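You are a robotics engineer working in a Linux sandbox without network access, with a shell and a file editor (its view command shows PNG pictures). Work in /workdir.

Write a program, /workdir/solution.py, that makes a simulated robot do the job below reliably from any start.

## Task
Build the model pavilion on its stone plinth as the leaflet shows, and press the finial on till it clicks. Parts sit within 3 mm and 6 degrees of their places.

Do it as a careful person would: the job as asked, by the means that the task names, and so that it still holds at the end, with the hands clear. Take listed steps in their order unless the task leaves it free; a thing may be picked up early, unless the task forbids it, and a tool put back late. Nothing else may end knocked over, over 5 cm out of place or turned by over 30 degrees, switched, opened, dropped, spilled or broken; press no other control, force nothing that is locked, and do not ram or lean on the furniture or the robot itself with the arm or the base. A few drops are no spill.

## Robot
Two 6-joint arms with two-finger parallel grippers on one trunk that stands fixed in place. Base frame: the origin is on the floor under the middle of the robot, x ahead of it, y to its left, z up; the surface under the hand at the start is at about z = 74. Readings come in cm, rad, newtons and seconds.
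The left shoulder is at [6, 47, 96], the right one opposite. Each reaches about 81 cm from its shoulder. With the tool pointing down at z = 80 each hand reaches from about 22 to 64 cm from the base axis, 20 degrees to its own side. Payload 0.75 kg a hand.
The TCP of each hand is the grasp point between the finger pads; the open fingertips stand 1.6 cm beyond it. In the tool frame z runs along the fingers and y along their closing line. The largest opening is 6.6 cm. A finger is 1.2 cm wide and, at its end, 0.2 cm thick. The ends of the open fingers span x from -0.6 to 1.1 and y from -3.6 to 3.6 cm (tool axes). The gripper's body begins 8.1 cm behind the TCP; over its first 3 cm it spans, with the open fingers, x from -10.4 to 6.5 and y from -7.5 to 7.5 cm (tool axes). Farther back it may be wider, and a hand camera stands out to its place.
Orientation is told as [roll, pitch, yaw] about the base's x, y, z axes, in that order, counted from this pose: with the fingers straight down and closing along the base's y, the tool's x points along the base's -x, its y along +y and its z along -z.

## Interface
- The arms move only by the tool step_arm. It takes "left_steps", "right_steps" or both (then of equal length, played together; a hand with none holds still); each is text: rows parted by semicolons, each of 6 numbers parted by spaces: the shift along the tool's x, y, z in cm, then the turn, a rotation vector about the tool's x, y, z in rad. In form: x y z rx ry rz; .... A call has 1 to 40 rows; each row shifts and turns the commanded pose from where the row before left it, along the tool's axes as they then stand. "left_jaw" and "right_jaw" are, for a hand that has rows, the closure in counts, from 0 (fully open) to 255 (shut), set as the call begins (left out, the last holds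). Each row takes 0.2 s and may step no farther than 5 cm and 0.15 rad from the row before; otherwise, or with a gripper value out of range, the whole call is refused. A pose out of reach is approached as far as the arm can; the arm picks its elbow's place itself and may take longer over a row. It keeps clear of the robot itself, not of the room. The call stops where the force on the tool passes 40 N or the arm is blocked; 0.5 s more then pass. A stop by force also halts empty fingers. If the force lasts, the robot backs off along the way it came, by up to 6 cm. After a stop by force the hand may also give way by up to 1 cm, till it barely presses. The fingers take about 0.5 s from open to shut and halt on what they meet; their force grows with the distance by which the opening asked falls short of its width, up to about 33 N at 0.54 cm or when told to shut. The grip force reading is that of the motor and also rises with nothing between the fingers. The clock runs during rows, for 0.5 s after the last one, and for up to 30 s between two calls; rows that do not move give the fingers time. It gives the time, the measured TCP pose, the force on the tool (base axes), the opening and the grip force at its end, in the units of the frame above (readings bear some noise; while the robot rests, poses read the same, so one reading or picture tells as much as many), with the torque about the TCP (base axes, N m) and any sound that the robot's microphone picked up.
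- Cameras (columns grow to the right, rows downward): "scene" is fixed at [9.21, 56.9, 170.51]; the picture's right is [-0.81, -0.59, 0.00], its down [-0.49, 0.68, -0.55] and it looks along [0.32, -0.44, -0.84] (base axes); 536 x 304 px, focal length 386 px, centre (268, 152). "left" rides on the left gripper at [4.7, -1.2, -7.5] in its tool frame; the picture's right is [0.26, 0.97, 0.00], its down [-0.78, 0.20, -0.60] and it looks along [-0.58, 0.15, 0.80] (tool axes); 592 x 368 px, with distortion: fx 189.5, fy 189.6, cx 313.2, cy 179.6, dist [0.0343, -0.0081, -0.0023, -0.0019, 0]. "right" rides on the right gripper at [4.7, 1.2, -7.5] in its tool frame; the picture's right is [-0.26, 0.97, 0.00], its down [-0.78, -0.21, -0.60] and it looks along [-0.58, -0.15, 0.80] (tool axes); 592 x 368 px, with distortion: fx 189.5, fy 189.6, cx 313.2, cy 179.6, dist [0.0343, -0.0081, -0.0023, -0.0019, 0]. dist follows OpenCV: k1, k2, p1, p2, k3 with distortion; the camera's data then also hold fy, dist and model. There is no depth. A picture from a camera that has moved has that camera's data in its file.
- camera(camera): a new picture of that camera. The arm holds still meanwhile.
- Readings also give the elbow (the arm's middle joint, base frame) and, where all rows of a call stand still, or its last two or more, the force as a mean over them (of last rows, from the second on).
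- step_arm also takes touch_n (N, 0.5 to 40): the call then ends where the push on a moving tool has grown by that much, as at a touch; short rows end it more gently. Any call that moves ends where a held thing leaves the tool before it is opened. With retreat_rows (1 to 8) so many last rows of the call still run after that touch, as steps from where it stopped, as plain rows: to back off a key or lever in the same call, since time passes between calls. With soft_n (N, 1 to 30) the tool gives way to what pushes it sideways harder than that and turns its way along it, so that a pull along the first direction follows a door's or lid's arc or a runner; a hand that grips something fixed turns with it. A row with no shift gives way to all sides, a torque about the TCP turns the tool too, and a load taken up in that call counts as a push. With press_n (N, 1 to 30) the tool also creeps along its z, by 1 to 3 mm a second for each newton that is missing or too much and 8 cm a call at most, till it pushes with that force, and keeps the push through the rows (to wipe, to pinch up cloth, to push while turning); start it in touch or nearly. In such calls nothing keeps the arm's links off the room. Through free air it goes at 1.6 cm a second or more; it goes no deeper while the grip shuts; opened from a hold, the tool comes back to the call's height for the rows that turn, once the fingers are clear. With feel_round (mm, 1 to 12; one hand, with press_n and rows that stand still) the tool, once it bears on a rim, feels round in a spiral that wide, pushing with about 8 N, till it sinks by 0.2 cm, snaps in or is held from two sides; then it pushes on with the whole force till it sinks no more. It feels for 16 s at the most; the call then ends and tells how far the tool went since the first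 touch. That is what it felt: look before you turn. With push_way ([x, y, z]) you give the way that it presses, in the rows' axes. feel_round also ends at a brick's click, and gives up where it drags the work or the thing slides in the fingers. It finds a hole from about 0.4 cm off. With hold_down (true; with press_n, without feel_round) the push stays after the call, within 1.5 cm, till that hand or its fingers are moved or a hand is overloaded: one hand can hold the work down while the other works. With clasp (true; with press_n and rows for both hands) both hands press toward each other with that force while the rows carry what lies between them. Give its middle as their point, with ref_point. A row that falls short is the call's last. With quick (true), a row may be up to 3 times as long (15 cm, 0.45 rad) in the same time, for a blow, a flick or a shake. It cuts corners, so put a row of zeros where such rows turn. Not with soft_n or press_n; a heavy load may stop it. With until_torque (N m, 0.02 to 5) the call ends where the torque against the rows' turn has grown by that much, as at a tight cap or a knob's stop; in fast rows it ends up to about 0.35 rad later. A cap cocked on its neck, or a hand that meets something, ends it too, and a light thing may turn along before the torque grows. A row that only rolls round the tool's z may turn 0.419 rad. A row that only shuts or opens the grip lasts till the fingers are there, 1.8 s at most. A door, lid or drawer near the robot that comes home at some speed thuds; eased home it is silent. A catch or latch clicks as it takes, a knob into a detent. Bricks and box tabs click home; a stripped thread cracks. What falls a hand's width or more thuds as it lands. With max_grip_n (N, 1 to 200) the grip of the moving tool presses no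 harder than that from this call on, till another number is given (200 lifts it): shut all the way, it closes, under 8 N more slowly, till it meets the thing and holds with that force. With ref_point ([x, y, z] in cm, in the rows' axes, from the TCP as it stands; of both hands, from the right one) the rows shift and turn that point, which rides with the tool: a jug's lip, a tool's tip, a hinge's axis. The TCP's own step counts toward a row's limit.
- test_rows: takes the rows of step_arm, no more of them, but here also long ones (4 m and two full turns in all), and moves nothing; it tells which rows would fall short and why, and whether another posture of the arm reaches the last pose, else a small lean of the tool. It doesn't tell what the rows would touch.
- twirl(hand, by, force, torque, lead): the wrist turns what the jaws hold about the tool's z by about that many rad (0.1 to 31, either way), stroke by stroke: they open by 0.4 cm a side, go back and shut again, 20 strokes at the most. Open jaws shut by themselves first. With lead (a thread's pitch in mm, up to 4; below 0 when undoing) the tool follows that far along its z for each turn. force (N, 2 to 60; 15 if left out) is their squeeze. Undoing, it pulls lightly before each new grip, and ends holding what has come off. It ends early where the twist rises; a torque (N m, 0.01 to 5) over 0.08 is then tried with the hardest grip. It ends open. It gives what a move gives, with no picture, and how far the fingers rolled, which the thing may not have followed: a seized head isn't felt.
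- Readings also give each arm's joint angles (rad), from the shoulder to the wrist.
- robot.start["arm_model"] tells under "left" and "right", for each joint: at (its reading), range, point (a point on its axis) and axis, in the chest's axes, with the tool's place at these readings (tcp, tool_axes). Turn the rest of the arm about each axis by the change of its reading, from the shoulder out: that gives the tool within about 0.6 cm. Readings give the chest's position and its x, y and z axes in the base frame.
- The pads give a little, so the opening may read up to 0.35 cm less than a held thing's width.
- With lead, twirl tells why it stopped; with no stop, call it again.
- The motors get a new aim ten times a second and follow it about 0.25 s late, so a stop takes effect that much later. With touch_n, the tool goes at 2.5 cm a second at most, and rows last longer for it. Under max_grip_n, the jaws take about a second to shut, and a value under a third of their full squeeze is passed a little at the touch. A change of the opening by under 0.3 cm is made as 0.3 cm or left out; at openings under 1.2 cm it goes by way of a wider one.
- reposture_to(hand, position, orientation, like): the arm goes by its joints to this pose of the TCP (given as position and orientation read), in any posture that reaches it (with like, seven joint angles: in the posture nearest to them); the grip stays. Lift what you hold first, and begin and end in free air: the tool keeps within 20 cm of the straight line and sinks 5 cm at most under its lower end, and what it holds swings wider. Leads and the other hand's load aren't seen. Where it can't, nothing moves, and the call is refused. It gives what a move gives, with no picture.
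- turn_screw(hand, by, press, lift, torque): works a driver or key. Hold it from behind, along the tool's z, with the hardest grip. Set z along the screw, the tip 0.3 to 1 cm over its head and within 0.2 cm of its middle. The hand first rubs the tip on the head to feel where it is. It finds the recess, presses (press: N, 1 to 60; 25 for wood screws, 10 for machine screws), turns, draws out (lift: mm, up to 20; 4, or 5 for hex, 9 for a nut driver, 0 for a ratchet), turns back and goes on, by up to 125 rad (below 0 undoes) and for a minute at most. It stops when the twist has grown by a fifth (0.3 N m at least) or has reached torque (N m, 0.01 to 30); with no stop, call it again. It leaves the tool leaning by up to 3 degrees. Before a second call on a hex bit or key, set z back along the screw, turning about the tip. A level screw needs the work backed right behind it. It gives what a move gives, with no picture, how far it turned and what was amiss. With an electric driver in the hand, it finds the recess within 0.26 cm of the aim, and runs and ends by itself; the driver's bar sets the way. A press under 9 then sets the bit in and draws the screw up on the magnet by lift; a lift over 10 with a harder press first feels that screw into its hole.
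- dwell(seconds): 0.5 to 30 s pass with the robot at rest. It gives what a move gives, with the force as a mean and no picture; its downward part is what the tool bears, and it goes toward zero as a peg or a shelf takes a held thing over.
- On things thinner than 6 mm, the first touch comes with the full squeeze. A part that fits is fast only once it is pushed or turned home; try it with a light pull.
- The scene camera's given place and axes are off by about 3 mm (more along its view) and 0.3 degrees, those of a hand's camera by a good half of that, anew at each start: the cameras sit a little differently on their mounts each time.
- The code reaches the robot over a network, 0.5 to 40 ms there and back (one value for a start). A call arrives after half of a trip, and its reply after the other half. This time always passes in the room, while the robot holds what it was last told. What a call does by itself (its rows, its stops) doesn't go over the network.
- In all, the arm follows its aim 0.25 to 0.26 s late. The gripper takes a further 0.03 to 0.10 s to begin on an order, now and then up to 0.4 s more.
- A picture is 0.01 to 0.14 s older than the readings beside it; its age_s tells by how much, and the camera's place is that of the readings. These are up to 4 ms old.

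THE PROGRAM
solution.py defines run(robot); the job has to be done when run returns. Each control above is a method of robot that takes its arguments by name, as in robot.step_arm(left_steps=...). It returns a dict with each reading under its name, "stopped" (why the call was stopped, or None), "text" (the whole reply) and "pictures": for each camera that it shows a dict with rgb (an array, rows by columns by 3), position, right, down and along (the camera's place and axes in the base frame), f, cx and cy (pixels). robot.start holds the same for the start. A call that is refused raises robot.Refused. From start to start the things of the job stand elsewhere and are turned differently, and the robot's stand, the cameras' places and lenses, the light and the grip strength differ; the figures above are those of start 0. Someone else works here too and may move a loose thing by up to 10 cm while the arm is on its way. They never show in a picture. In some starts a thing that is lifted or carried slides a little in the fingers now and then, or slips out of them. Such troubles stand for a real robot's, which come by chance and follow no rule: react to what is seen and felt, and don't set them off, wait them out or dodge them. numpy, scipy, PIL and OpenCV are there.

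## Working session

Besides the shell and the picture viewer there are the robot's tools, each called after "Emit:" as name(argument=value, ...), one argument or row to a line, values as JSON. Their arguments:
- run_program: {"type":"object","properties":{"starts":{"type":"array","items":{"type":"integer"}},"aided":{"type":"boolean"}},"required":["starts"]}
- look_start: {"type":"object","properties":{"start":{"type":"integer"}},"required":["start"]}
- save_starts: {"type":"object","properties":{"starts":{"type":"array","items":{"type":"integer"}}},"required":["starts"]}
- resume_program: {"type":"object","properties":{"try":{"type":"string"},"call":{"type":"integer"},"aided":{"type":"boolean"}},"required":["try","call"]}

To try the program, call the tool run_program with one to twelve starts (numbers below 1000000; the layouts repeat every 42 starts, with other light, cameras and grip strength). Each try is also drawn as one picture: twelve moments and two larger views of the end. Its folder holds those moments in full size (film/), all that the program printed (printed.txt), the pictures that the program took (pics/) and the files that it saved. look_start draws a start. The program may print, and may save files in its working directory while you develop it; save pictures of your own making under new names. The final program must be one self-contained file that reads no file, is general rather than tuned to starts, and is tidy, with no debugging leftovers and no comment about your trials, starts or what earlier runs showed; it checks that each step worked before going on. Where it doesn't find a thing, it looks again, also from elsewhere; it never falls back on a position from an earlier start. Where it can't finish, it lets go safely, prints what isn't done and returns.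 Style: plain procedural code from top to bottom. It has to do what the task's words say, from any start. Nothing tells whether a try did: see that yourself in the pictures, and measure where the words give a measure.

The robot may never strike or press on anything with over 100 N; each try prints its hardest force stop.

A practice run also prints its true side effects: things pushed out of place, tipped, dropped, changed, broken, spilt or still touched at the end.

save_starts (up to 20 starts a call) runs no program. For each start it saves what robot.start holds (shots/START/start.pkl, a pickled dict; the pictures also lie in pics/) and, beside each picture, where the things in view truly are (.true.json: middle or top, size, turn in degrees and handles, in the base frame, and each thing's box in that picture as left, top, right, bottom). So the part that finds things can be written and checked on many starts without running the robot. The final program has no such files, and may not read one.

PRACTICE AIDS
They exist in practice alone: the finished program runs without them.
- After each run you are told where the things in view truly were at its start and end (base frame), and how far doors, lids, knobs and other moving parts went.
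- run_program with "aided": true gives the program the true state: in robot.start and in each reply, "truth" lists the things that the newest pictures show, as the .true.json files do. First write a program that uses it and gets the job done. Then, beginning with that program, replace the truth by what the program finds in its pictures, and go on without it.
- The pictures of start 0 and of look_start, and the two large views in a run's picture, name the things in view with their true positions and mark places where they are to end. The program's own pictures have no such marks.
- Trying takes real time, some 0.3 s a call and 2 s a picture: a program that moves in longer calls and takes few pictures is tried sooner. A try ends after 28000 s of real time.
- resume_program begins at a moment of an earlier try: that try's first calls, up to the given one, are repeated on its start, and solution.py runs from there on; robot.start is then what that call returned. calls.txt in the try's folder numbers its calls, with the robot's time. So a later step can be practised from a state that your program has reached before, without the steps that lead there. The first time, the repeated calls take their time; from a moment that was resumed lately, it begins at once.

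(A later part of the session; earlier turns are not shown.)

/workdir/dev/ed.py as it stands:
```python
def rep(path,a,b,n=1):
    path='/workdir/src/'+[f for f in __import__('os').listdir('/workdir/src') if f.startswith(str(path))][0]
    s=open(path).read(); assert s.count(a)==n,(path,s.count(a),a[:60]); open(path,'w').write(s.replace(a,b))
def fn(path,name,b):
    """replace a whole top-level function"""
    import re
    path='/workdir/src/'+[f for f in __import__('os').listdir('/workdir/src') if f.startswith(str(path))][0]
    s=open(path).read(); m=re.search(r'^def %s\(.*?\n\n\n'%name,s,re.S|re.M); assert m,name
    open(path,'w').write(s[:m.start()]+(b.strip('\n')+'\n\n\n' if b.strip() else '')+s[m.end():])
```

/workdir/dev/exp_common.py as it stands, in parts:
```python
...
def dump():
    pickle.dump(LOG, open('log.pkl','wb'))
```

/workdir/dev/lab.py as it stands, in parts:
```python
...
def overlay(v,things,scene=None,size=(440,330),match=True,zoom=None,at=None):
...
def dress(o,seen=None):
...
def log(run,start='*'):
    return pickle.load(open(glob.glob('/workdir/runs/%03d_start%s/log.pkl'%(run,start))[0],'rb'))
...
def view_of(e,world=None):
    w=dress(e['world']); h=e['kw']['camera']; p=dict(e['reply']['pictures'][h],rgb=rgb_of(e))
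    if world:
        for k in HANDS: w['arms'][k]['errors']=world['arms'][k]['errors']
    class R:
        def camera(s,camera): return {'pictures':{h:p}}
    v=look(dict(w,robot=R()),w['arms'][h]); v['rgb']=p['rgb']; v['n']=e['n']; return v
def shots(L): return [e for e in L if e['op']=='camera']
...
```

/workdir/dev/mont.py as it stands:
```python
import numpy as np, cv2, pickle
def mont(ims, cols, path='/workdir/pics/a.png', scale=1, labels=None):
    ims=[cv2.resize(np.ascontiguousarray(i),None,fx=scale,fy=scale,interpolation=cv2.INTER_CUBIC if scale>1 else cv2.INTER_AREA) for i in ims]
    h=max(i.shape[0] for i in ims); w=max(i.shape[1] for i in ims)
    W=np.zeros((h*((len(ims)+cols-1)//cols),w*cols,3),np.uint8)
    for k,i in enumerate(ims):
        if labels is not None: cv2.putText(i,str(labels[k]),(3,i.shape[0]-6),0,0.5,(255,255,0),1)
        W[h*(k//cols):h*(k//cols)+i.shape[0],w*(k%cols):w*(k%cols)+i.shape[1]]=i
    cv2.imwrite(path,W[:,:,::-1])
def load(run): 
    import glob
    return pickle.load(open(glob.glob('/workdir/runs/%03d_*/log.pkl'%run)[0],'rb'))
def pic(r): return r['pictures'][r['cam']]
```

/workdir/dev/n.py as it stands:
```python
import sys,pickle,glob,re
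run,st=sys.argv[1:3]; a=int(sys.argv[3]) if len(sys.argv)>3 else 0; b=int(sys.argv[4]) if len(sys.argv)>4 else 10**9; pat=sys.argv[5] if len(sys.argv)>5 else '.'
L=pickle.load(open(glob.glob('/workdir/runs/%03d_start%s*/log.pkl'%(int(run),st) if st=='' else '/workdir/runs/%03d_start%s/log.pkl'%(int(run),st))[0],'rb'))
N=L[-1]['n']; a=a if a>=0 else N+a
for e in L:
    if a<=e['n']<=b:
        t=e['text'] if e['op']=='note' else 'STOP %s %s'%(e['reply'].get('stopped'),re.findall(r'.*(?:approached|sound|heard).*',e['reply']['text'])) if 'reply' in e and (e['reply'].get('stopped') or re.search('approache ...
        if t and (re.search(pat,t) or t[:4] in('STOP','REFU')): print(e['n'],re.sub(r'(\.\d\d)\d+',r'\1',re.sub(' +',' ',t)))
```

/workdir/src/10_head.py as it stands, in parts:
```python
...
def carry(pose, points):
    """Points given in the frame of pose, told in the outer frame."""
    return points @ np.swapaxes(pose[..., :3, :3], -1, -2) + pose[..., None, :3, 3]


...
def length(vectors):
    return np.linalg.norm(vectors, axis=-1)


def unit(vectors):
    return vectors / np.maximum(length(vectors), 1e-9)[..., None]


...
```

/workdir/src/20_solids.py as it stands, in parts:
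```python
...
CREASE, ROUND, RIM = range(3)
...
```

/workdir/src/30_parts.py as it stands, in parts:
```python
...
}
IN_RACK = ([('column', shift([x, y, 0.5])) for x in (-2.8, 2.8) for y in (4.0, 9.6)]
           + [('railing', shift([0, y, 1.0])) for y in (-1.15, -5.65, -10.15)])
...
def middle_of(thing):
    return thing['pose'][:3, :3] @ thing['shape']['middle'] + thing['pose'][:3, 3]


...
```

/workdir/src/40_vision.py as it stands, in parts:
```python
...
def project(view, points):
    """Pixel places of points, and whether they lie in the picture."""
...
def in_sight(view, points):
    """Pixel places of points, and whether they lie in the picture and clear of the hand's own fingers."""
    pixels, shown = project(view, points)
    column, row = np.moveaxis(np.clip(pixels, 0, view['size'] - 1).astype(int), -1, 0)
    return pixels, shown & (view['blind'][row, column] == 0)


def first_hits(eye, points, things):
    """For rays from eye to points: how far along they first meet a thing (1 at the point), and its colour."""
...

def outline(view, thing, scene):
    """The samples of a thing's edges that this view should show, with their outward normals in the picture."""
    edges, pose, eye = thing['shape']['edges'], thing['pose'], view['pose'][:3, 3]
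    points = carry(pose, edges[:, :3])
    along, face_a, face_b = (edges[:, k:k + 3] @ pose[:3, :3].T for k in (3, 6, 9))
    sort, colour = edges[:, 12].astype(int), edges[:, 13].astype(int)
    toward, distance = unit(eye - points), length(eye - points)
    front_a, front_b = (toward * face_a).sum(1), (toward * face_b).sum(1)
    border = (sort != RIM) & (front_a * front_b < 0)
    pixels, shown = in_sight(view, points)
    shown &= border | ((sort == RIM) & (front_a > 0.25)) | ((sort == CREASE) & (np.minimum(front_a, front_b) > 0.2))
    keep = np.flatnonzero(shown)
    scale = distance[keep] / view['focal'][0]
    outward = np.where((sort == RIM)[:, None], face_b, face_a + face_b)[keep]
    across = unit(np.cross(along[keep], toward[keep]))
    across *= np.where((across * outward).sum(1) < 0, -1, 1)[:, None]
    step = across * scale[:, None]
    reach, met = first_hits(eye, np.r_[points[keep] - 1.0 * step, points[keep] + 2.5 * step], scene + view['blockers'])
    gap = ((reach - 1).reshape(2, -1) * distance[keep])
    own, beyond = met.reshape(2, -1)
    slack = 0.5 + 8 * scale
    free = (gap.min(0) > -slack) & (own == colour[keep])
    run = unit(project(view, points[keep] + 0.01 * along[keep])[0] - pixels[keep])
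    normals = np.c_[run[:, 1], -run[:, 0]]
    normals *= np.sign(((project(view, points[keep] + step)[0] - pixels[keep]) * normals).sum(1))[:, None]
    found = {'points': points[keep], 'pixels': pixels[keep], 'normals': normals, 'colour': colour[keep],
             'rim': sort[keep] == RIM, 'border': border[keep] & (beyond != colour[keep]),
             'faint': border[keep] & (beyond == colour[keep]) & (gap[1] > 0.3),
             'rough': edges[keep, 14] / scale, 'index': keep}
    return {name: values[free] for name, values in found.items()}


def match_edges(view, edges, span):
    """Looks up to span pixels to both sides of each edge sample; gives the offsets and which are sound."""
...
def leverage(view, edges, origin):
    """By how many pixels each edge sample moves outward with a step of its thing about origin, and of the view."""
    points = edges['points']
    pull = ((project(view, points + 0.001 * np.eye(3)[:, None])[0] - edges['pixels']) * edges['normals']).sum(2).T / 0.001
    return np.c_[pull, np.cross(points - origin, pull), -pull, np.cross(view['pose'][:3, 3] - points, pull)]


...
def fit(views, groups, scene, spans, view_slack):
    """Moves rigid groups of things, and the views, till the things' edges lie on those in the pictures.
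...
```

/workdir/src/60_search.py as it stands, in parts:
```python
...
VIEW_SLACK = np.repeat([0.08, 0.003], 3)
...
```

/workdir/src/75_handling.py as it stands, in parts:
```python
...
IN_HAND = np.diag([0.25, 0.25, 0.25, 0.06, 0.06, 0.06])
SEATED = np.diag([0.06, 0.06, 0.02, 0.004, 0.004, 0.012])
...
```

View /workdir/pics/a.png

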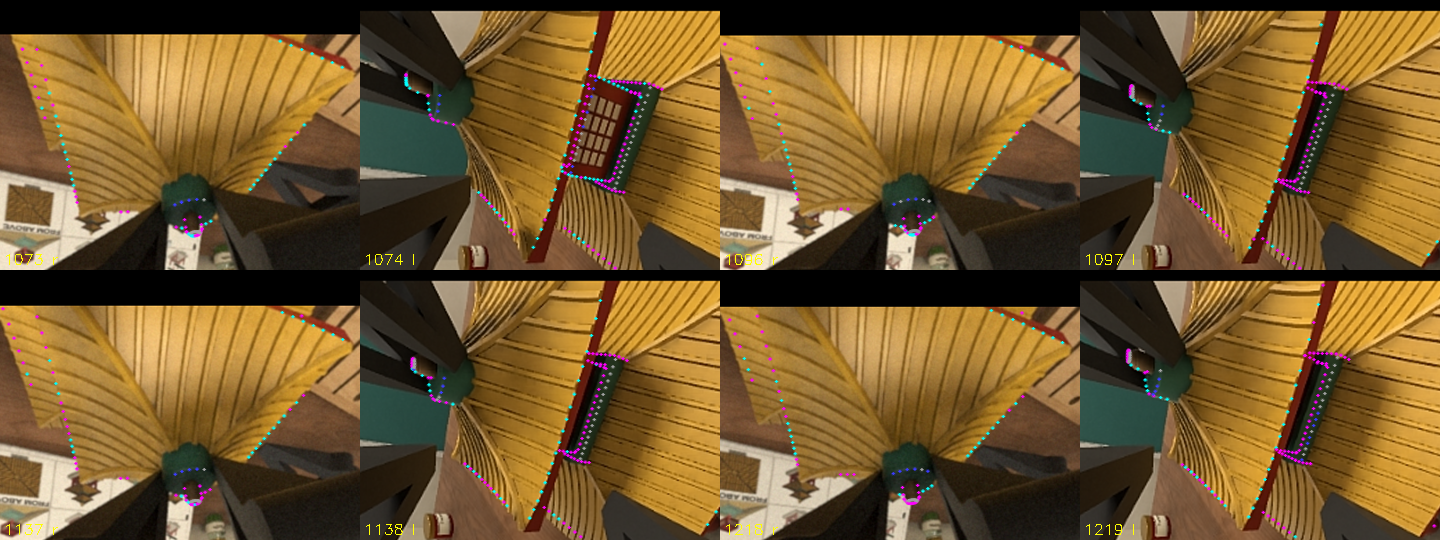

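```bash
cd /workdir && for s in 5 37 11 3; do echo == $s; python3 dev/n.py 26 $s 0 9999 'fill|seek|lose|hand_over|put_down|height' | cut -c1-110; python3 dev/n.py 26 $s -8 9999 | cut -c1-130 | tail -9; done
```

```text
== 5
73 close_on[70] left table@[73.3 28.4 74. ] 5.40 -> True 0.0s
103  height 0.03 [-0.05 0.34 -0.33 1.68 7.82 -0.00]
108 fill[67] table -> True 4.2s
118 close_on[113] left railing@[25.2 21.9 75. ] 2.20 -> True 0.0s
145  height 0.07 [-1.04 1.55 -0.45 16.85 2.23 10.59]
150 fill[108] railing -> True 4.3s
155 lose[155] railing@[25.2 26.7 75. ] -> None 0.0s
200 seek[155] railing@[25.2 26.7 75. ] -> False 12.7s
208 close_on[205] left railing@[25.3 30.9 75. ] 2.20 -> True 0.0s
235  height 0.04 [ 0.08 -2.33 -0.11 -26.43 1.75 9.11]
240 fill:1562 < g:1672 < build:1604 < run:1613 < run:1682 RuntimeError()
235 measure[233] -> [0.88 0.77] 0.3s
235  height 0.04 [ 0.08 -2.33 -0.11 -26.43 1.75 9.11]
237 glide[236] left -> True 0.0s
238 glide[237] left -> True 0.0s
238 let_go[235] left 2.18 -> None 0.0s
240 measure[238] -> [0.84 0.81] 0.3s
240  seated railing [ -0.09 -3.19 1.12 -23.40 5.95 4.06]
240 seat[210] left -> False 2.5s
240 fill:1562 < g:1672 < build:1604 < run:1613 < run:1682 RuntimeError()
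== 37
73 close_on[70] left table@[44.4 10.6 74. ] 5.40 -> True 0.0s
99  height 0.04 [-0.07 0.16 -0.41 -8.10 -7.21 -0.02]
104 fill[67] table -> True 4.7s
113 close_on[109] left railing@[29.5 12.4 75. ] 2.20 -> True 0.0s
149  height 0.82 [-1.22 0.57 -7.95 -0.11 6.79 12.84]
165  height 0.84 [ 0.43 0.35 -7.94 -10.06 -8.98 -2.04]
189  height 0.70 [ -1.21 0.20 -3.56 -11.03 87.60 -5.31]
218  height 0.89 [ -0.88 1.88 -8.66 -13.60 -3.18 6.51]
232  height 0.70 [-0.52 -0.55 -7.03 -6.97 2.46 7.17]
249  height 0.10 [-1.15 0.37 -0.71 8.28 6.55 9.51]
254 fill[104] railing -> True 6.1s
263 close_on[259] left railing@[29. 17. 75.] 2.20 -> True 0.0s
292  height 0.16 [ -1.24 1.24 -1.51 -3.76 -3.26 -13.34]
297 fill[254] railing -> True 3.9s
305 close_on[302] left railing@[28.2 21.5 75. ] 2.20 -> True 0.0s
336  height 0.03 [ 0.36 -1.22 -0.17 0.40 -4.13 -15.77]
341 fill[297] railing -> True 4.5s
351 close_on[346] left column@[24.7 26.2 74.5] 3.20 -> True 0.0s
382  height 0.08 [ 0.04 -0.12 -0.84 -60.92 -13.36 -0.33]
388 fill[341] column -> True 5.8s
398 close_on[393] left column@[30.2 27. 74.5] 3.20 -> True 0.0s
439  height 0.22 [ 0.14 0.26 -2.25 -13.87 -14.16 -0.07]
444 fill[388] column -> True 5.1s
454 close_on[449] left column@[29.5 32.7 74.5] 3.20 -> True 0.0s
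492  height 0.10 [-3.61 1.56 -1.06 -4.3 -2.25 -0.00]
497 fill:1562 < g:1672 < build:1604 < run:1613 < run:1682 RuntimeError()
492 measure[490] -> [0.7 0.73] 0.3s
492  height 0.10 [-3.61 1.56 -1.06 -4.3 -2.25 -0.00]
494 glide[493] left -> True 0.0s
495 glide[494] left -> True 0.0s
495 let_go[492] left 3.14 -> None 0.0s
497 measure[495] -> [0.78 0.69] 0.2s
497  seated column [-3.80 1.75 0.66 9.41 1.08 0.01 ]
497 seat[456] left -> False 3.4s
497 fill:1562 < g:1672 < build:1604 < run:1613 < run:1682 RuntimeError()
== 11
75 close_on[70] left table@[34.6 35. 74. ] 5.40 -> True 0.0s
88 put_down[77] left -> True 0.8s
96 close_on[93] right table@[34.1 -8.6 74. ] 5.40 -> True 0.0s
121  height 0.00 [ -0.77 -0.26 -0.04 -20.94 19.79 -0.14]
126 fill[67] table -> True 6.1s
134 close_on[131] right railing@[29.2 1.4 75. ] 2.20 -> True 0.0s
161  height 0.84 [-1.54 0.77 -7.43 11.92 21.48 -9.40]
187  height 0.12 [ 0.54 -0.20 -1.10 -13.97 0.30 -6.41]
192 fill[126] railing -> True 4.4s
203 close_on[197] right railing@[29.6 5.8 75. ] 2.20 -> True 0.0s
230  height 0.06 [ 0.95 -1.34 -0.29 -18.89 -27.34 -13.74]
235 fill[192] railing -> True 3.6s
243 close_on[240] left railing@[29.7 10.3 75. ] 2.20 -> True 0.0s
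257 close_on[251] right railing@[37.9 4.4 86.2] 2.20 -> True 0.0s
260 hand_over[245] left -> True 2.5s
306  height 0.11 [ 0.43 0.24 -0.69 -21.47 -24.71 12.81]
311 fill[235] railing -> True 10.6s
324 close_on[316] right column@[33.1 15. 74.5] 3.20 -> True 0.1s
351  height 1.26 [ -1.19 0.14 -12.67 7.49 -3.33 0.00]
367  height 1.35 [ -1.26 -1.22 -13.51 -24.40 18.45 -0.01]
381  height 1.30 [ 0.07 -0.58 -13.09 3.08 -5.33 -0.00]
404  height -0.02 [ 0.22 0.21 0.26 2.61 5.39 -0.00]
409 fill[311] column -> True 6.1s
417 close_on[414] right column@[27.5 15.8 74.5] 3.20 -> True 0.0s
442  height 0.02 [-0.1 0.13 -0.23 8.38 8.22 0.02]
447 fill[409] column -> True 4.8s
459 close_on[452] right column@[27.9 21.4 74.5] 3.20 -> True 0.1s
487  height 1.28 [ -0.13 0.15 -12.80 24.84 -1.02 0.08]
513  height -0.03 [-0.24 -0.65 0.31 -3.86 -8.36 0.00]
518 fill[447] column -> True 5.1s
527 close_on[523] right column@[33.5 21. 74.5] 3.20 -> True 0.0s
554  height -0.03 [-0.58 -2.56 0.38 4.39 5.22 -0.00]
559 fill:1562 < g:1672 < build:1604 < run:1613 < run:1682 RuntimeError()
554 measure[552] -> [0.76 0.68] 0.3s
554  height -0.03 [-0.58 -2.56 0.38 4.39 5.22 -0.00]
556 glide[555] right -> True 0.0s
557 glide[556] right -> True 0.0s
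557 let_go[554] right 3.13 -> None 0.0s
559 measure[557] -> [0.68 0.8 ] 0.3s
559  seated column [-0.29 -3.05 0.41 13.05 -0.75 -0.03]
559 seat[529] right -> False 2.7s
559 fill:1562 < g:1672 < build:1604 < run:1613 < run:1682 RuntimeError()
== 3
73 close_on[69] left table@[22.8 3.5 74. ] 5.40 -> True 0.0s
103  height 0.01 [ 0.03 -0.19 -0.16 -10.23 -0.37 0.02 ]
108 fill[66] table -> True 4.1s
116 close_on[113] left railing@[28. 30.2 75. ] 2.20 -> True 0.0s
127 close_on[124] right railing@[38. -7.5 86.8] 2.20 -> True 0.0s
131 hand_over[118] left -> True 2.7s
159  height 0.06 [ -1.11 -1.39 -0.22 2.72 -9.79 -14.07]
165 fill[108] railing -> True 11.3s
174 close_on[171] left railing@[27.8 21.2 75. ] 2.20 -> True 0.0s
198  height 0.75 [ 0.02 1.35 -7.50 7.68 -20.34 -1.95]
215  height 0.01 [ 0.22 0.30 -0.05 11.17 -19.47 -7.22]
220 fill[165] railing -> True 4.1s
226 lose[226] railing@[28. 25.9 75. ] -> None 0.0s
271 seek[226] railing@[28. 25.9 75. ] -> False 12.6s
271 fill[220] railing -> False 13.4s
264 travel[262] right [ 0.9 0.4 1.05 -0. 1.64 -0.8 ] 6.60 -> True 0.4s
267 travel[265] right [0.65 0.45 0.98 0. 1.62 0.4 ] 6.60 -> True 0.4s
270 travel[268] right [ 0.85 0.07 1.52 -0. 1.65 0.8 ] 6.60 -> True 0.4s
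271 seek[226] railing@[28. 25.9 75. ] -> False 12.6s
271 fill[220] railing -> False 13.4s
```

```bash
cd /workdir && for s in 6 4 8; do echo == $s; python3 dev/n.py 26 $s 0 9999 'fill|seek|lose|hand_over|put_down|height' | cut -c1-110; python3 dev/n.py 26 $s -4 9999 | cut -c1-130 | tail -5; done
```

```text
== 6
73 close_on[70] left table@[50.4 13.1 74. ] 5.40 -> True 0.0s
108  height -0.01 [ -1.76 -0.88 0.19 -16.15 16.00 0.04]
113 fill[67] table -> True 4.2s
121 close_on[118] left railing@[28.2 22.5 75. ] 2.20 -> True 0.0s
151  height 0.89 [ 0.49 1.56 -7.84 18.85 -18.55 -9.93 ]
176  height 0.14 [ 0.07 1.04 0.02 44.13 -4.21 -8.95 ]
181 fill[113] railing -> True 4.7s
189 close_on[186] left railing@[28.4 27. 75. ] 2.20 -> True 0.0s
219  height 0.01 [-0.63 0.34 0.11 2.16 7.85 6.17]
224 fill[181] railing -> True 3.7s
232 close_on[229] left railing@[28.7 31.5 75. ] 2.20 -> True 0.0s
255  height 0.07 [ 0.82 -0.27 -0.54 10.20 -14.82 8.57]
260 fill[224] railing -> True 3.6s
270 close_on[265] left column@[32. 36.5 74.5] 3.20 -> True 0.0s
306  height 0.04 [ -0.39 1.54 -0.45 -26.96 -11.80 0.03]
311 fill[260] column -> True 6.1s
321 close_on[316] left column@[32.5 42.1 74.5] 3.20 -> True 0.0s
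352  height 0.02 [ 0.57 -0.27 -0.21 -22.04 -9.09 0.01]
357 fill[311] column -> True 5.1s
365 close_on[362] left column@[26.4 37. 74.5] 3.20 -> True 0.0s
392  height 0.18 [-0.94 0.84 -1.84 -4.30 -2.60 -0.00]
397 fill[357] column -> True 5.1s
405 close_on[402] left column@[26.6 42.6 74.5] 3.20 -> True 0.0s
436  height 0.01 [ 0.45 -0.47 -0.19 -4.82 -2.04 -0.00]
441 fill[397] column -> True 3.6s
449 close_on[446] left beam@[56.5 33.2 74. ] 3.20 -> True 0.0s
469  height 2.12 [ -0.85 0.01 -21.05 3.16 8.73 8.03]
495  height -0.02 [ 0.43 -0.17 0.32 3.88 0.93 -0.78]
500 fill[441] beam -> True 5.8s
510 close_on[505] left beam@[35.2 51.6 74. ] 3.20 -> True 0.0s
538  height 0.04 [-0.25 -0.37 -0.38 -4.32 -4.26 -2.92]
543 fill[500] beam -> True 5.1s
551 close_on[548] left beam@[51.3 36.2 75.4] 3.20 -> True 0.0s
581  height 0.65 [ -0.32 2.34 -4.29 -8.50 -46.94 1.23]
603  height 1.38 [ -0.3 2.90 -13.72 11.33 -7.06 -0.76]
630  height 1.37 [ 1.45 1.92 -10.53 51.94 32.75 1.39 ]
651  height 1.63 [ -1.20 1.24 -11.77 41.08 75.24 -9.00]
674  height 1.17 [ 0.91 4.05 -10.26 24.92 -59.03 -4.03 ]
690  height 1.46 [ -3.77 2.92 -11.08 -39.26 -50.62 17.33]
716  height 1.35 [ -0.34 3.73 -11.16 57.27 5.79 7.46]
734  height 1.47 [ -1.70 8.07 -11.21 -34.08 -56.51 1.32]
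736 fill:1562 < g:1672 < build:1604 < run:1613 < run:1682 RuntimeError()
734 measure[732] -> [0.91 0.8 0.77 0.77] 0.5s
734  height 1.47 [ -1.70 8.07 -11.21 -34.08 -56.51 1.32]
736 glide[734] left -> True 0.0s
736 seat[553] left -> False 10.0s
736 fill:1562 < g:1672 < build:1604 < run:1613 < run:1682 RuntimeError()
== 4
74 close_on[70] left table@[47.1 45.7 74. ] 5.40 -> True 0.0s
104  height 0.05 [ -0.66 -0.07 -0.58 6.42 -17.13 0.03]
109 fill[67] table -> True 3.7s
120 close_on[114] left railing@[36.7 18.2 75. ] 2.20 -> True 0.0s
131 close_on[128] right railing@[43.9 -7.4 88.7] 2.20 -> True 0.0s
134 hand_over[122] left -> True 2.8s
167  height 0.92 [ 0.40 1.41 -8.67 26.84 -7.16 16.32]
190  height 0.55 [ 0.79 0.67 -5.19 -9.97 -10.82 12.92]
205  height 1.49 [ 0.80 -0.69 -14.10 23.11 -12.95 -17.79]
231  height 0.64 [ -2.26 -0.66 -4.43 -27.67 41.63 7.38]
250  height 0.95 [ 0.41 -0.15 -8.88 26.42 -9.25 -19.42 ]
272  height 0.80 [ 0.86 0.07 -7.44 21.86 -7.73 6.49]
300  height 0.96 [ -4.61 -2.20 -7.28 -58.11 40.69 -22.24]
333  height 0.84 [ 1.51 0.36 -7.47 17.60 -18.10 5.35]
334 fill:1562 < g:1672 < build:1604 < run:1613 < run:1682 RuntimeError()
333 measure[331] -> [0.4 0.78] 0.2s
333  height 0.84 [ 1.51 0.36 -7.47 17.60 -18.10 5.35]
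334 glide[333] right -> True 0.0s
334 seat[134] right -> False 6.2s
334 fill:1562 < g:1672 < build:1604 < run:1613 < run:1682 RuntimeError()
== 8
78 close_on[71] left table@[56.6 13. 74. ] 5.40 -> True 0.0s
108  height 0.01 [ -0.24 0.23 -0.17 -14.01 -7.73 -0.01]
113 fill[68] table -> True 4.8s
124 close_on[118] left railing@[30.9 14.6 75. ] 2.20 -> True 0.1s
152  height 0.07 [ 0.16 0.85 -0.44 7.89 -7.19 -11.71]
157 fill[113] railing -> True 4.4s
165 close_on[162] left railing@[30.8 19.2 75. ] 2.20 -> True 0.0s
196  height 0.32 [-0.15 1.91 -1.56 39.49 -2.51 1.41]
201 fill[157] railing -> True 3.7s
209 close_on[206] left railing@[30.8 23.7 75. ] 2.20 -> True 0.0s
221 close_on[217] right railing@[39.8 6.3 86.2] 2.20 -> True 0.0s
224 hand_over[211] left -> True 2.4s
254  height 0.84 [ -1.49 -0.76 -7.29 26.59 29.64 -40.85]
274  height 0.83 [-2.16 -0.63 -8.22 0.42 3.08 9.92]
302  height 0.74 [ 0.53 -0.92 -7.26 13.99 -3.38 0.02]
333  height 0.74 [-0.51 -0.15 -7.18 35.05 -3.99 4.44 ]
360  height 0.73 [-1.22 -0.67 -7.22 10.44 -1.89 2.27 ]
376  height 0.74 [ -0.16 0.72 -6.99 -3.50 -11.47 27.96]
399  height 0.64 [ 0.95 -1.87 -6.37 -17.40 1.06 -38.98]
417  height 0.73 [-3.43 -1.14 -6.91 6.47 11.56 14.23]
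418 fill:1562 < g:1672 < build:1604 < run:1613 < run:1682 RuntimeError()
417 measure[415] -> [0.42 0.78] 0.2s
417  height 0.73 [-3.43 -1.14 -6.91 6.47 11.56 14.23]
418 glide[417] right -> True 0.0s
418 seat[224] right -> False 6.6s
418 fill:1562 < g:1672 < build:1604 < run:1613 < run:1682 RuntimeError()
```

```bash
cd /workdir && python3 dev/show.py big full 26:5 155 239 240 26:3 226 26:37 496 497 
```

```text
(no output)
```

View /workdir/pics/a.png

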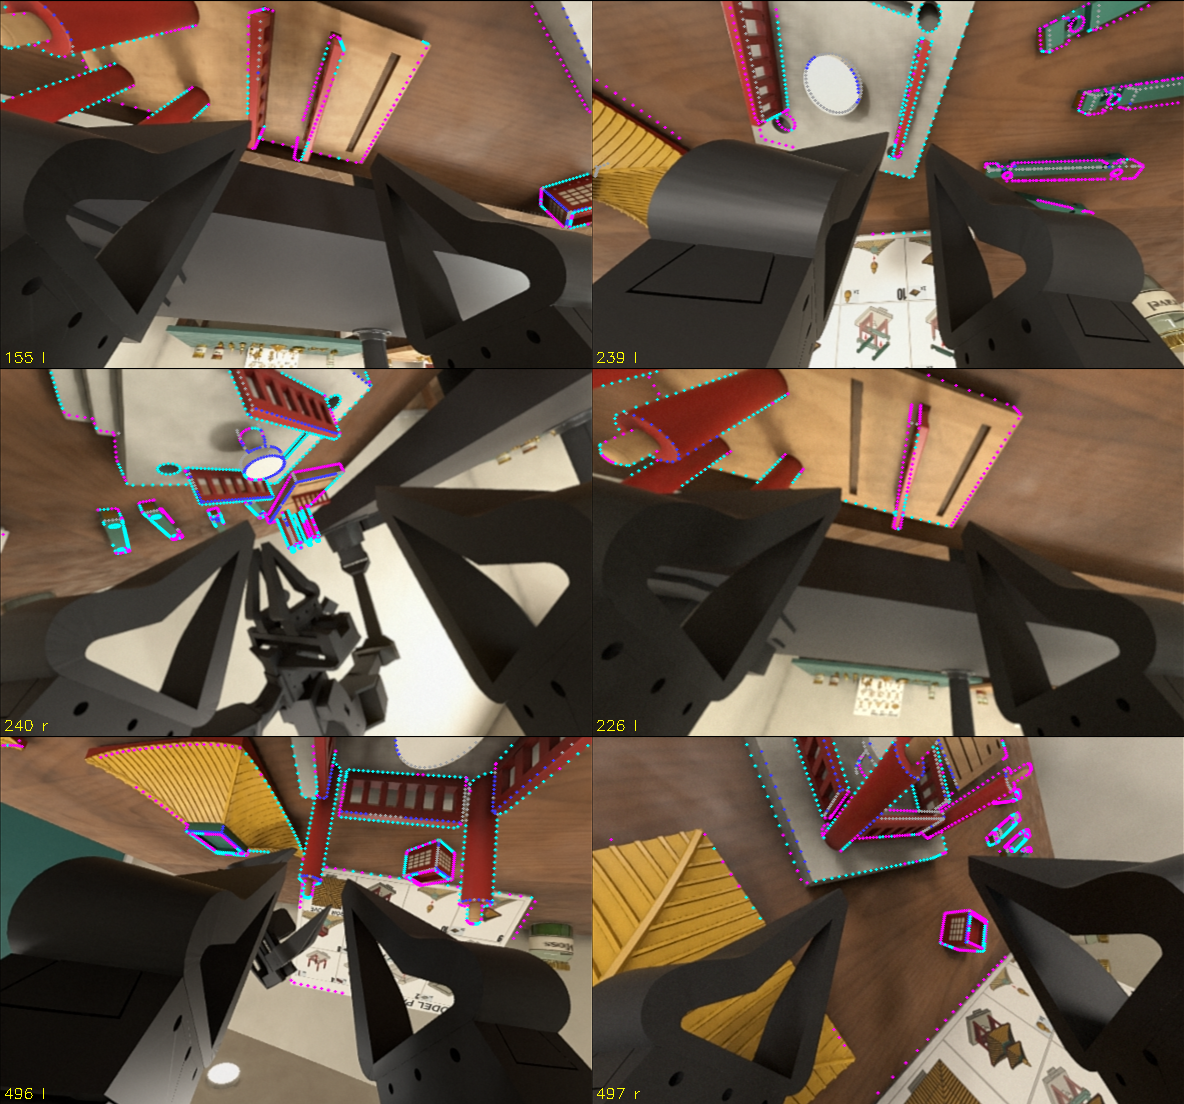

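```bash
cd /workdir && python3 dev/show.py railing 26:4 140 142 166 167 26:8 230 232 253 254 beam 26:6 558 560 580 581; python3 dev/n.py 26 4 134 168 | cut -c1-90;  python3 dev/n.py 26 6 553 604 | cut -c1-90
```

```text
134 glide[133] left -> True 0.0s
134 let_go[131] left 2.18 -> None 0.0s
134 hand_over[122] left -> True 2.8s
134  move_on 0.41 3.66 inf
136 travel[134] left [ 0. -0.35 1.75 0. 1.45 0. ] -> True 0.2s
138 travel[134] right [ 0.98 0.83 1.53 -2.02 0.64 2.38] -> True 0.6s
140 glide[138] right -> True 0.0s
142 travel[140] left [-0.54 0.85 1.1 -0.91 1.06 -2.61] 6.60 -> True 0.3s
142 watch[140] right -> True 1.1s
144 measure[142] -> [0.39 0.89] 0.3s
146 glide[144] right 0.30 -> True 0.0s
148  lower [ -0.44 0.22 -14.07 -2.36 3.38 -5.86] True 0
149  lower [ -0.41 -0.42 -13.82 -8.21 4.69 -5.03] True 1
150  lower [ -0.32 -0.22 -12.40 -8.20 2.60 -3.93] True 0
151  lower [ -0.19 -0.03 -11.31 -7.88 1.73 -3.96] True 0
152  lower [ -0.02 -0.94 -11.74 -11.75 1.65 -6.40] False 1
153  lower [ -0.02 -0.94 -11.74 -11.75 1.65 -6.40] False 0
154  lower [ -0.02 -0.94 -11.74 -11.75 1.65 -6.40] False 0
155  lower [ -0.02 -0.78 -11.04 -10.69 1.99 -5.57] True 0
156  lower [ -0.02 -0.78 -11.04 -10.69 1.99 -5.57] True 1
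157  lower [ 0.36 -0.27 -9.23 -9.05 -0.47 -6.77] True 0
158  lower [ 0.56 -1.05 -8.79 -12.85 1.60 -7.32] False 0
160  lower [ -0.39 -1.13 -10.18 -15.81 8.10 -6.18] False 0
161  lower [ -0.25 0.28 -9.40 -12.30 5.87 -1.53] True 0
162  lower [ 0.40 0.67 -8.10 -3.46 -0.78 -5.61] True 0
163  lower [ 0.43 0.77 -8.08 -4.44 -1.22 -3.39] True 1
164  lower [ 0.35 0.24 -8.49 -7.72 2.32 -8.20] True 2
165 lower[146] right -> None 0.2s
167 measure[165] -> [0.43 0.85] 0.2s
167  height 0.92 [ 0.40 1.41 -8.67 26.84 -7.16 16.32]
553 glide[552] left -> True 0.0s
553 pick_up[543] plan(0.31 left beam@[51.1 36.2 78.3]) -> True 0.9s
553  move_on 0.03 inf inf
555 travel[553] left [-1.08 0.65 1.1 0. 1.35 -0.35] -> True 0.8s
556 glide[555] left -> True 0.0s
558 travel[556] right [ 0.59 0.12 2.31 1.88 0.81 -0.84] 6.60 -> True 0.2s
558 watch[556] left -> True 2.1s
560 measure[558] -> [0.9 0.74 0.82 0.63] 0.6s
562 glide[560] left 0.30 -> True 0.0s
564  lower [ -0.30 0.28 -19.04 -0.04 -1.54 2.71] True 0
565  lower [ -0.72 1.31 -18.87 5.36 1.75 -0.18] False 1
566  lower [ 0.30 -0.81 -15.77 -2.91 -1.61 0.67] True 0
567  lower [ 0.30 -0.19 -15.24 -0.08 -1.46 0.76] True 0
568  lower [ 0.43 -0.38 -13.83 1.42 -2.80 -0.13] True 0
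569  lower [ -0.00 0.74 -13.15 6.78 1.81 -0.06] True 0
570  lower [ -0.10 0.94 -12.75 6.78 1.81 -0.06] True 1
571  lower [ 0.10 0.65 -10.75 6.78 1.81 -0.04] True 0
572  lower [-0.18 1.18 -9.8 12.47 2.07 0.17] True 0
573  lower [-0.18 1.18 -9.8 12.47 2.07 0.17] True 1
574  lower [-0.51 2.31 -9.31 18.54 6.11 -1.68] True 0
575  lower [-0.70 2.72 -9.29 20.75 5.45 -0.57] True 1
576  lower [-0.18 2.02 -3.74 17.26 4.53 -0.64 ] True 0
577  lower [-0.39 2.46 -3.65 24.16 7.77 -0.42] True 1
578  lower [-0.40 2.47 -3.52 26.29 8.48 1.65] True 2
579 lower[562] left -> None 0.2s
581 measure[579] -> [0.9 0.79 0.97 0.84] 0.5s
581  height 0.65 [ -0.32 2.34 -4.29 -8.50 -46.94 1.23]
582 glide[581] left -> True 0.0s
583 glide[582] left 0.30 -> True 0.0s
585  lower [ -0.67 -0.90 -20.09 -6.81 1.68 -1.13] True 0
586  lower [ 0.68 0.41 -17.12 -8.97 1.05 -2.24] True 0
587  lower [ -0.01 1.23 -15.81 -6.89 1.86 -2.13] False 0
588  lower [ -0.02 1.01 -15.83 -9.72 1.71 -2.36] True 0
589  lower [ -0.13 1.42 -15.82 -8.40 3.24 -2.37] False 1
590  lower [ 0.18 0.20 -15.37 -13.17 0.74 -0.56 ] True 0
591  lower [ -0.44 1.22 -14.52 -9.13 3.87 -1.48] False 0
592  lower [ 0.28 0.01 -14.36 -13.19 0.77 -1.55] True 0
593  lower [ 0.07 0.53 -14.62 -9.02 2.40 -0.34] True 1
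594  lower [ -0.23 0.93 -14.70 -7.69 3.91 -0.35] True 2
595  lower [ 0.67 -0.34 -13.87 -5.53 3.30 -0.09] True 0
596  lower [ 0.55 -0.24 -13.75 -4.97 5.51 -0.23 ] True 1
597  lower [ 0.46 0.47 -13.84 -2.82 4.93 -1. ] True 2
598  lower [ 0.56 1.21 -13.38 4.22 5.35 -1.39] True 0
599  lower [ 0.65 1.11 -13.37 4.95 5.96 2.62] True 1
600  lower [ 0.37 1.02 -13.36 5.74 5.20 3.75] True 2
601 lower[583] left -> None 0.3s
603 measure[601] -> [0.91 0.8 0.89 0.77] 0.4s
603  height 1.38 [ -0.3 2.90 -13.72 11.33 -7.06 -0.76]
604 glide[603] left -> True 0.0s
```

View /workdir/pics/a.png

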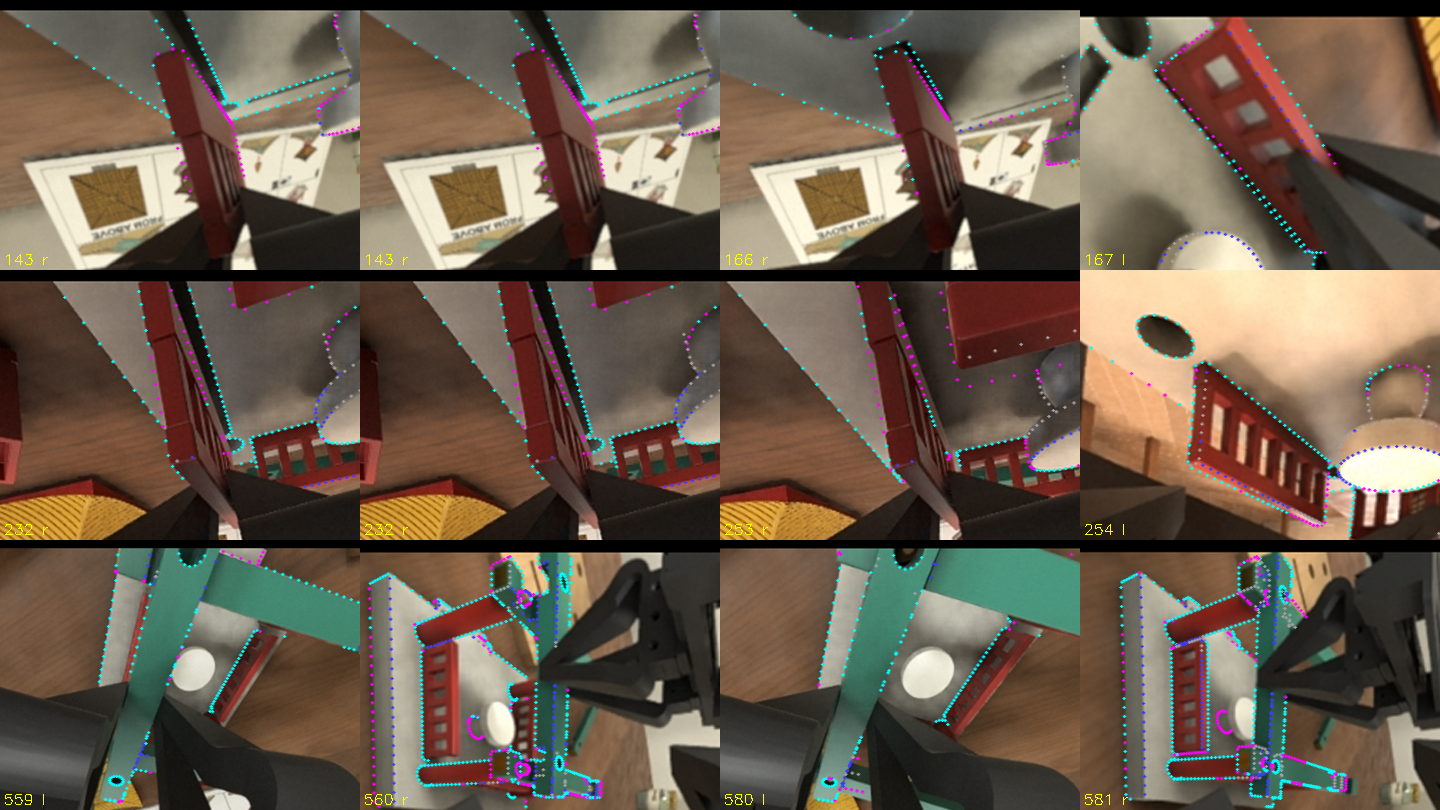

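```bash
cd /workdir/dev && cp -r ../src ../src_026 && python3 - <<'E'
from ed import *
fn(40,'outline','''
def outline(view, thing, scene):
    """The samples of a thing's edges that this view should show, with their outward normals in the picture."""
    edges, pose, eye = thing['shape']['edges'], thing['pose'], view['pose'][:3, 3]
    points = carry(pose, edges[:, :3])
    along, face_a, face_b = (edges[:, k:k + 3] @ pose[:3, :3].T for k in (3, 6, 9))
    sort, colour = edges[:, 12].astype(int), edges[:, 13].astype(int)
    toward, distance = unit(eye - points), length(eye - points)
    front_a, front_b = dot(toward, face_a), dot(toward, face_b)
    border = (sort != RIM) & (front_a * front_b < 0)
    across = unit(np.cross(along, toward))
    across *= np.where(dot(across, face_b + face_a * (sort != RIM)[:, None]) < 0, -1, 1)[:, None]
    jut = (dot(across, face_a + face_b) / (1.01 + dot(face_a, face_b)) - 1) * (border & (sort == CREASE))
    points = points - across * jut[:, None] * ROUNDING.get(thing['kind'], 0)
    pixels, shown = in_sight(view, points)
    shown &= border | ((sort == RIM) & (front_a > 0.25)) | ((sort == CREASE) & (np.minimum(front_a, front_b) > 0.2))
    keep = np.flatnonzero(shown)
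    scale = distance[keep] / view['focal'][0]
    step = across[keep] * scale[:, None]
    reach, met = first_hits(eye, np.r_[points[keep] - step, points[keep] + 2.5 * step], scene + view['blockers'])
    gap = (reach - 1).reshape(2, -1) * distance[keep]
    own, beyond = met.reshape(2, -1)
    free = (gap.min(0) > -0.5 - 8 * scale) & (own == colour[keep])
    run = unit(project(view, points[keep] + 0.01 * along[keep])[0] - pixels[keep])
    normals = np.c_[run[:, 1], -run[:, 0]]
    normals *= np.sign(dot(project(view, points[keep] + step)[0] - pixels[keep], normals))[:, None]
    found = {'points': points[keep], 'pixels': pixels[keep], 'normals': normals, 'colour': colour[keep],
             'rim': sort[keep] == RIM, 'border': border[keep] & (beyond != colour[keep]),
             'faint': border[keep] & (beyond == colour[keep]) & (gap[1] > 0.3),
             'rough': edges[keep, 14] / scale, 'index': keep, 'jut': jut[keep], 'scale': scale}
    return {name: values[free] for name, values in found.items()}
''')
rep(10,'''def unit(vectors):''','''def dot(first, second):
    return (first * second).sum(-1)


def unit(vectors):''')
rep(30,"IN_RACK = ([","ROUNDING = {}\nIN_RACK = ([")
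E
cat > /workdir/dev/b1.py <<'E'
exec(open('/workdir/dev/lab.py').read())
import collections
D=collections.defaultdict(list)
for st in (0,3,4,5,6,8,11,37):
    L=log(26,st); S=shots(L); last=-99
    for a,b in zip(S,S[1:]):
        if b['n']!=a['n']+1 or a['n']<75 or a['n']-last<35: continue
        m=[x for x in L if x['op']=='fit' and x['n']==b['n']]
        if not m: continue
        last=a['n']; w=dress(m[0]['world']); V=[view_of(dict(e,world=w)) for e in (a,b)]
        held=[x['held'] for x in w['arms'].values() if x['held']]
        site=[t for t in w['things'] if 'place' in t and t['kind']!='plinth']
        g=[([t],IN_HAND) for t in held]+[([w['plinth']],0*SEATED)]+[([t],1.5*SEATED) for t in site]
        fit(V,g,w['things'],(5,4,3,3,3),4*VIEW_SLACK)
        for (t,),_ in g:
            for v in V:
                e=outline(v,t,w['things']); off,s=match_edges(v,e,4); s=s&(e['border']|e['rim'])
                if s.any():
                    pull=length(leverage(v,e,t['pose'][:3,3])[:,:3])
                    D[t['kind']].append(np.c_[off,pull,e['jut'],e['rim'],t['shape']['edges'][e['index']]][s])
pickle.dump({k:np.vstack(v) for k,v in D.items()},open('/workdir/dev/b1.pkl','wb'))
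E
cd /workdir && time python3 dev/b1.py && cat > dev/b2.py <<'E'
exec(open('/workdir/dev/lab.py').read())
D=pickle.load(open('/workdir/dev/b1.pkl','rb'))
for k,d in D.items():
  for rim_ in 0,1:
    x=d[d[:,3]==rim_]
    if len(x)<100: continue
    A=np.c_[np.ones(len(x)),x[:,1],-x[:,1]*x[:,2]]; y=x[:,0]; w=np.ones(len(x))
    for _ in range(10):
        c=np.linalg.solve((A.T*w)@A+1e-6*np.eye(3),(A.T*w)@y); w=1/(1+((y-A@c)/0.8)**2)
    print('%-11s rim%d n=%5d px %.2f grow %.3f round %.3f  mad %.2f -> %.2f'%(k,rim_,len(x),*c,np.median(abs(y)),np.median(abs(y-A@c))))
E
python3 dev/b2.py
```

```text
table       rim0 n= 1082 px 0.37 grow -0.009 round 0.001  mad 0.28 -> 0.22
plinth      rim0 n= 5839 px -0.03 grow -0.009 round -0.018  mad 0.23 -> 0.22
plinth      rim1 n=10465 px -0.09 grow -0.001 round 0.000  mad 0.12 -> 0.12
railing     rim0 n= 6222 px -0.17 grow -0.002 round 0.002  mad 0.39 -> 0.36
column      rim0 n= 3947 px -0.09 grow 0.002 round 0.018  mad 0.20 -> 0.20
beam        rim0 n= 3414 px -0.09 grow 0.001 round 0.014  mad 0.24 -> 0.19
beam        rim1 n=  871 px 0.13 grow -0.004 round 0.000  mad 0.27 -> 0.27
large roof  rim1 n=  433 px 0.37 grow -0.016 round 0.000  mad 0.30 -> 0.28
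lantern     rim0 n=  142 px -1.32 grow 0.044 round 0.050  mad 0.75 -> 0.50
small roof  rim1 n=  325 px -0.06 grow 0.003 round 0.000  mad 0.47 -> 0.46
real	0m28.226s
user	0m27.876s
sys	0m0.316s
```

```bash
cd /workdir && cat > dev/b3.py <<'E'
exec(open('/workdir/dev/lab.py').read())
D=pickle.load(open('/workdir/dev/b1.pkl','rb'))
d=D['railing']; P=d[:,4:7]; A=np.abs(d[:,7:10]).argmax(1); r=d[:,0]/d[:,1]
for nm,m in [('top long',(A==0)&(P[:,2]>4)),('bot long',(A==0)&(P[:,2]<.1)),('top short',(A==1)&(P[:,2]>4)),('bot short',(A==1)&(P[:,2]<.1))]+[('vert %.1f'%z,(A==2)&(abs(P[:,2]-z)<.15)) for z in np.arange(.15,4.2,.3)]:
    print('%-10s'%nm,' | '.join('%4d %6.3f'%((k:=m&(d[:,1]>12)&(d[:,2]>=a)&(d[:,2]<b)).sum(),np.median(r[k]) if k.any() else 0) for a,b in((-1,.15),(.15,.3),(.3,1))))
ims=[]
for st,n in ((4,143),(8,232),(4,167),(37,496)):
    e=[e for e in shots(log(26,st)) if e['n']==n][0]; v=view_of(e)
    t=min([t for t in e['world']['things'] if t['kind']=='railing'],key=lambda t:length(middle_of(t)-carry(v['pose'],np.array([[0,-3,10.]]))[0]))
    im=overlay(v,[],e['world']['things'],(600,450),at=carry(t['pose'],t['shape']['points'])); ims.append((255*(im/255)**.6).astype(np.uint8))
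mont(ims,2)
E
python3 dev/b3.py
```

```text
top long    169 -0.004 |  553 -0.008 | 1136 -0.012
bot long    281 -0.100 |   20 -0.000 |  214 -0.014
top short    13  0.002 |   21 -0.004 |   52  0.007
bot short     5 -0.011 |   13 -0.003 |   34 -0.023
vert 0.1      9 -0.003 |   16 -0.019 |    7  0.003
vert 0.4     21 -0.001 |   23 -0.007 |   11  0.006
vert 0.7     26  0.009 |   28  0.002 |   22 -0.001
vert 1.0     38  0.017 |   38  0.002 |   53  0.022
vert 1.3     34  0.020 |   41  0.001 |   52  0.011
vert 1.6     32 -0.004 |   37 -0.032 |   45 -0.064
vert 1.9     28 -0.015 |   36 -0.064 |   52 -0.065
vert 2.2     27 -0.020 |   38 -0.061 |   53 -0.070
vert 2.5     29 -0.024 |   35 -0.063 |   56 -0.062
vert 2.8     32 -0.025 |   36 -0.057 |   60 -0.060
vert 3.1     29 -0.010 |   36 -0.062 |   62 -0.064
vert 3.4     38 -0.003 |   36 -0.019 |   65 -0.029
vert 3.7     39  0.003 |   34  0.002 |   68 -0.004
vert 4.0     34  0.001 |   30 -0.000 |   65 -0.003
```

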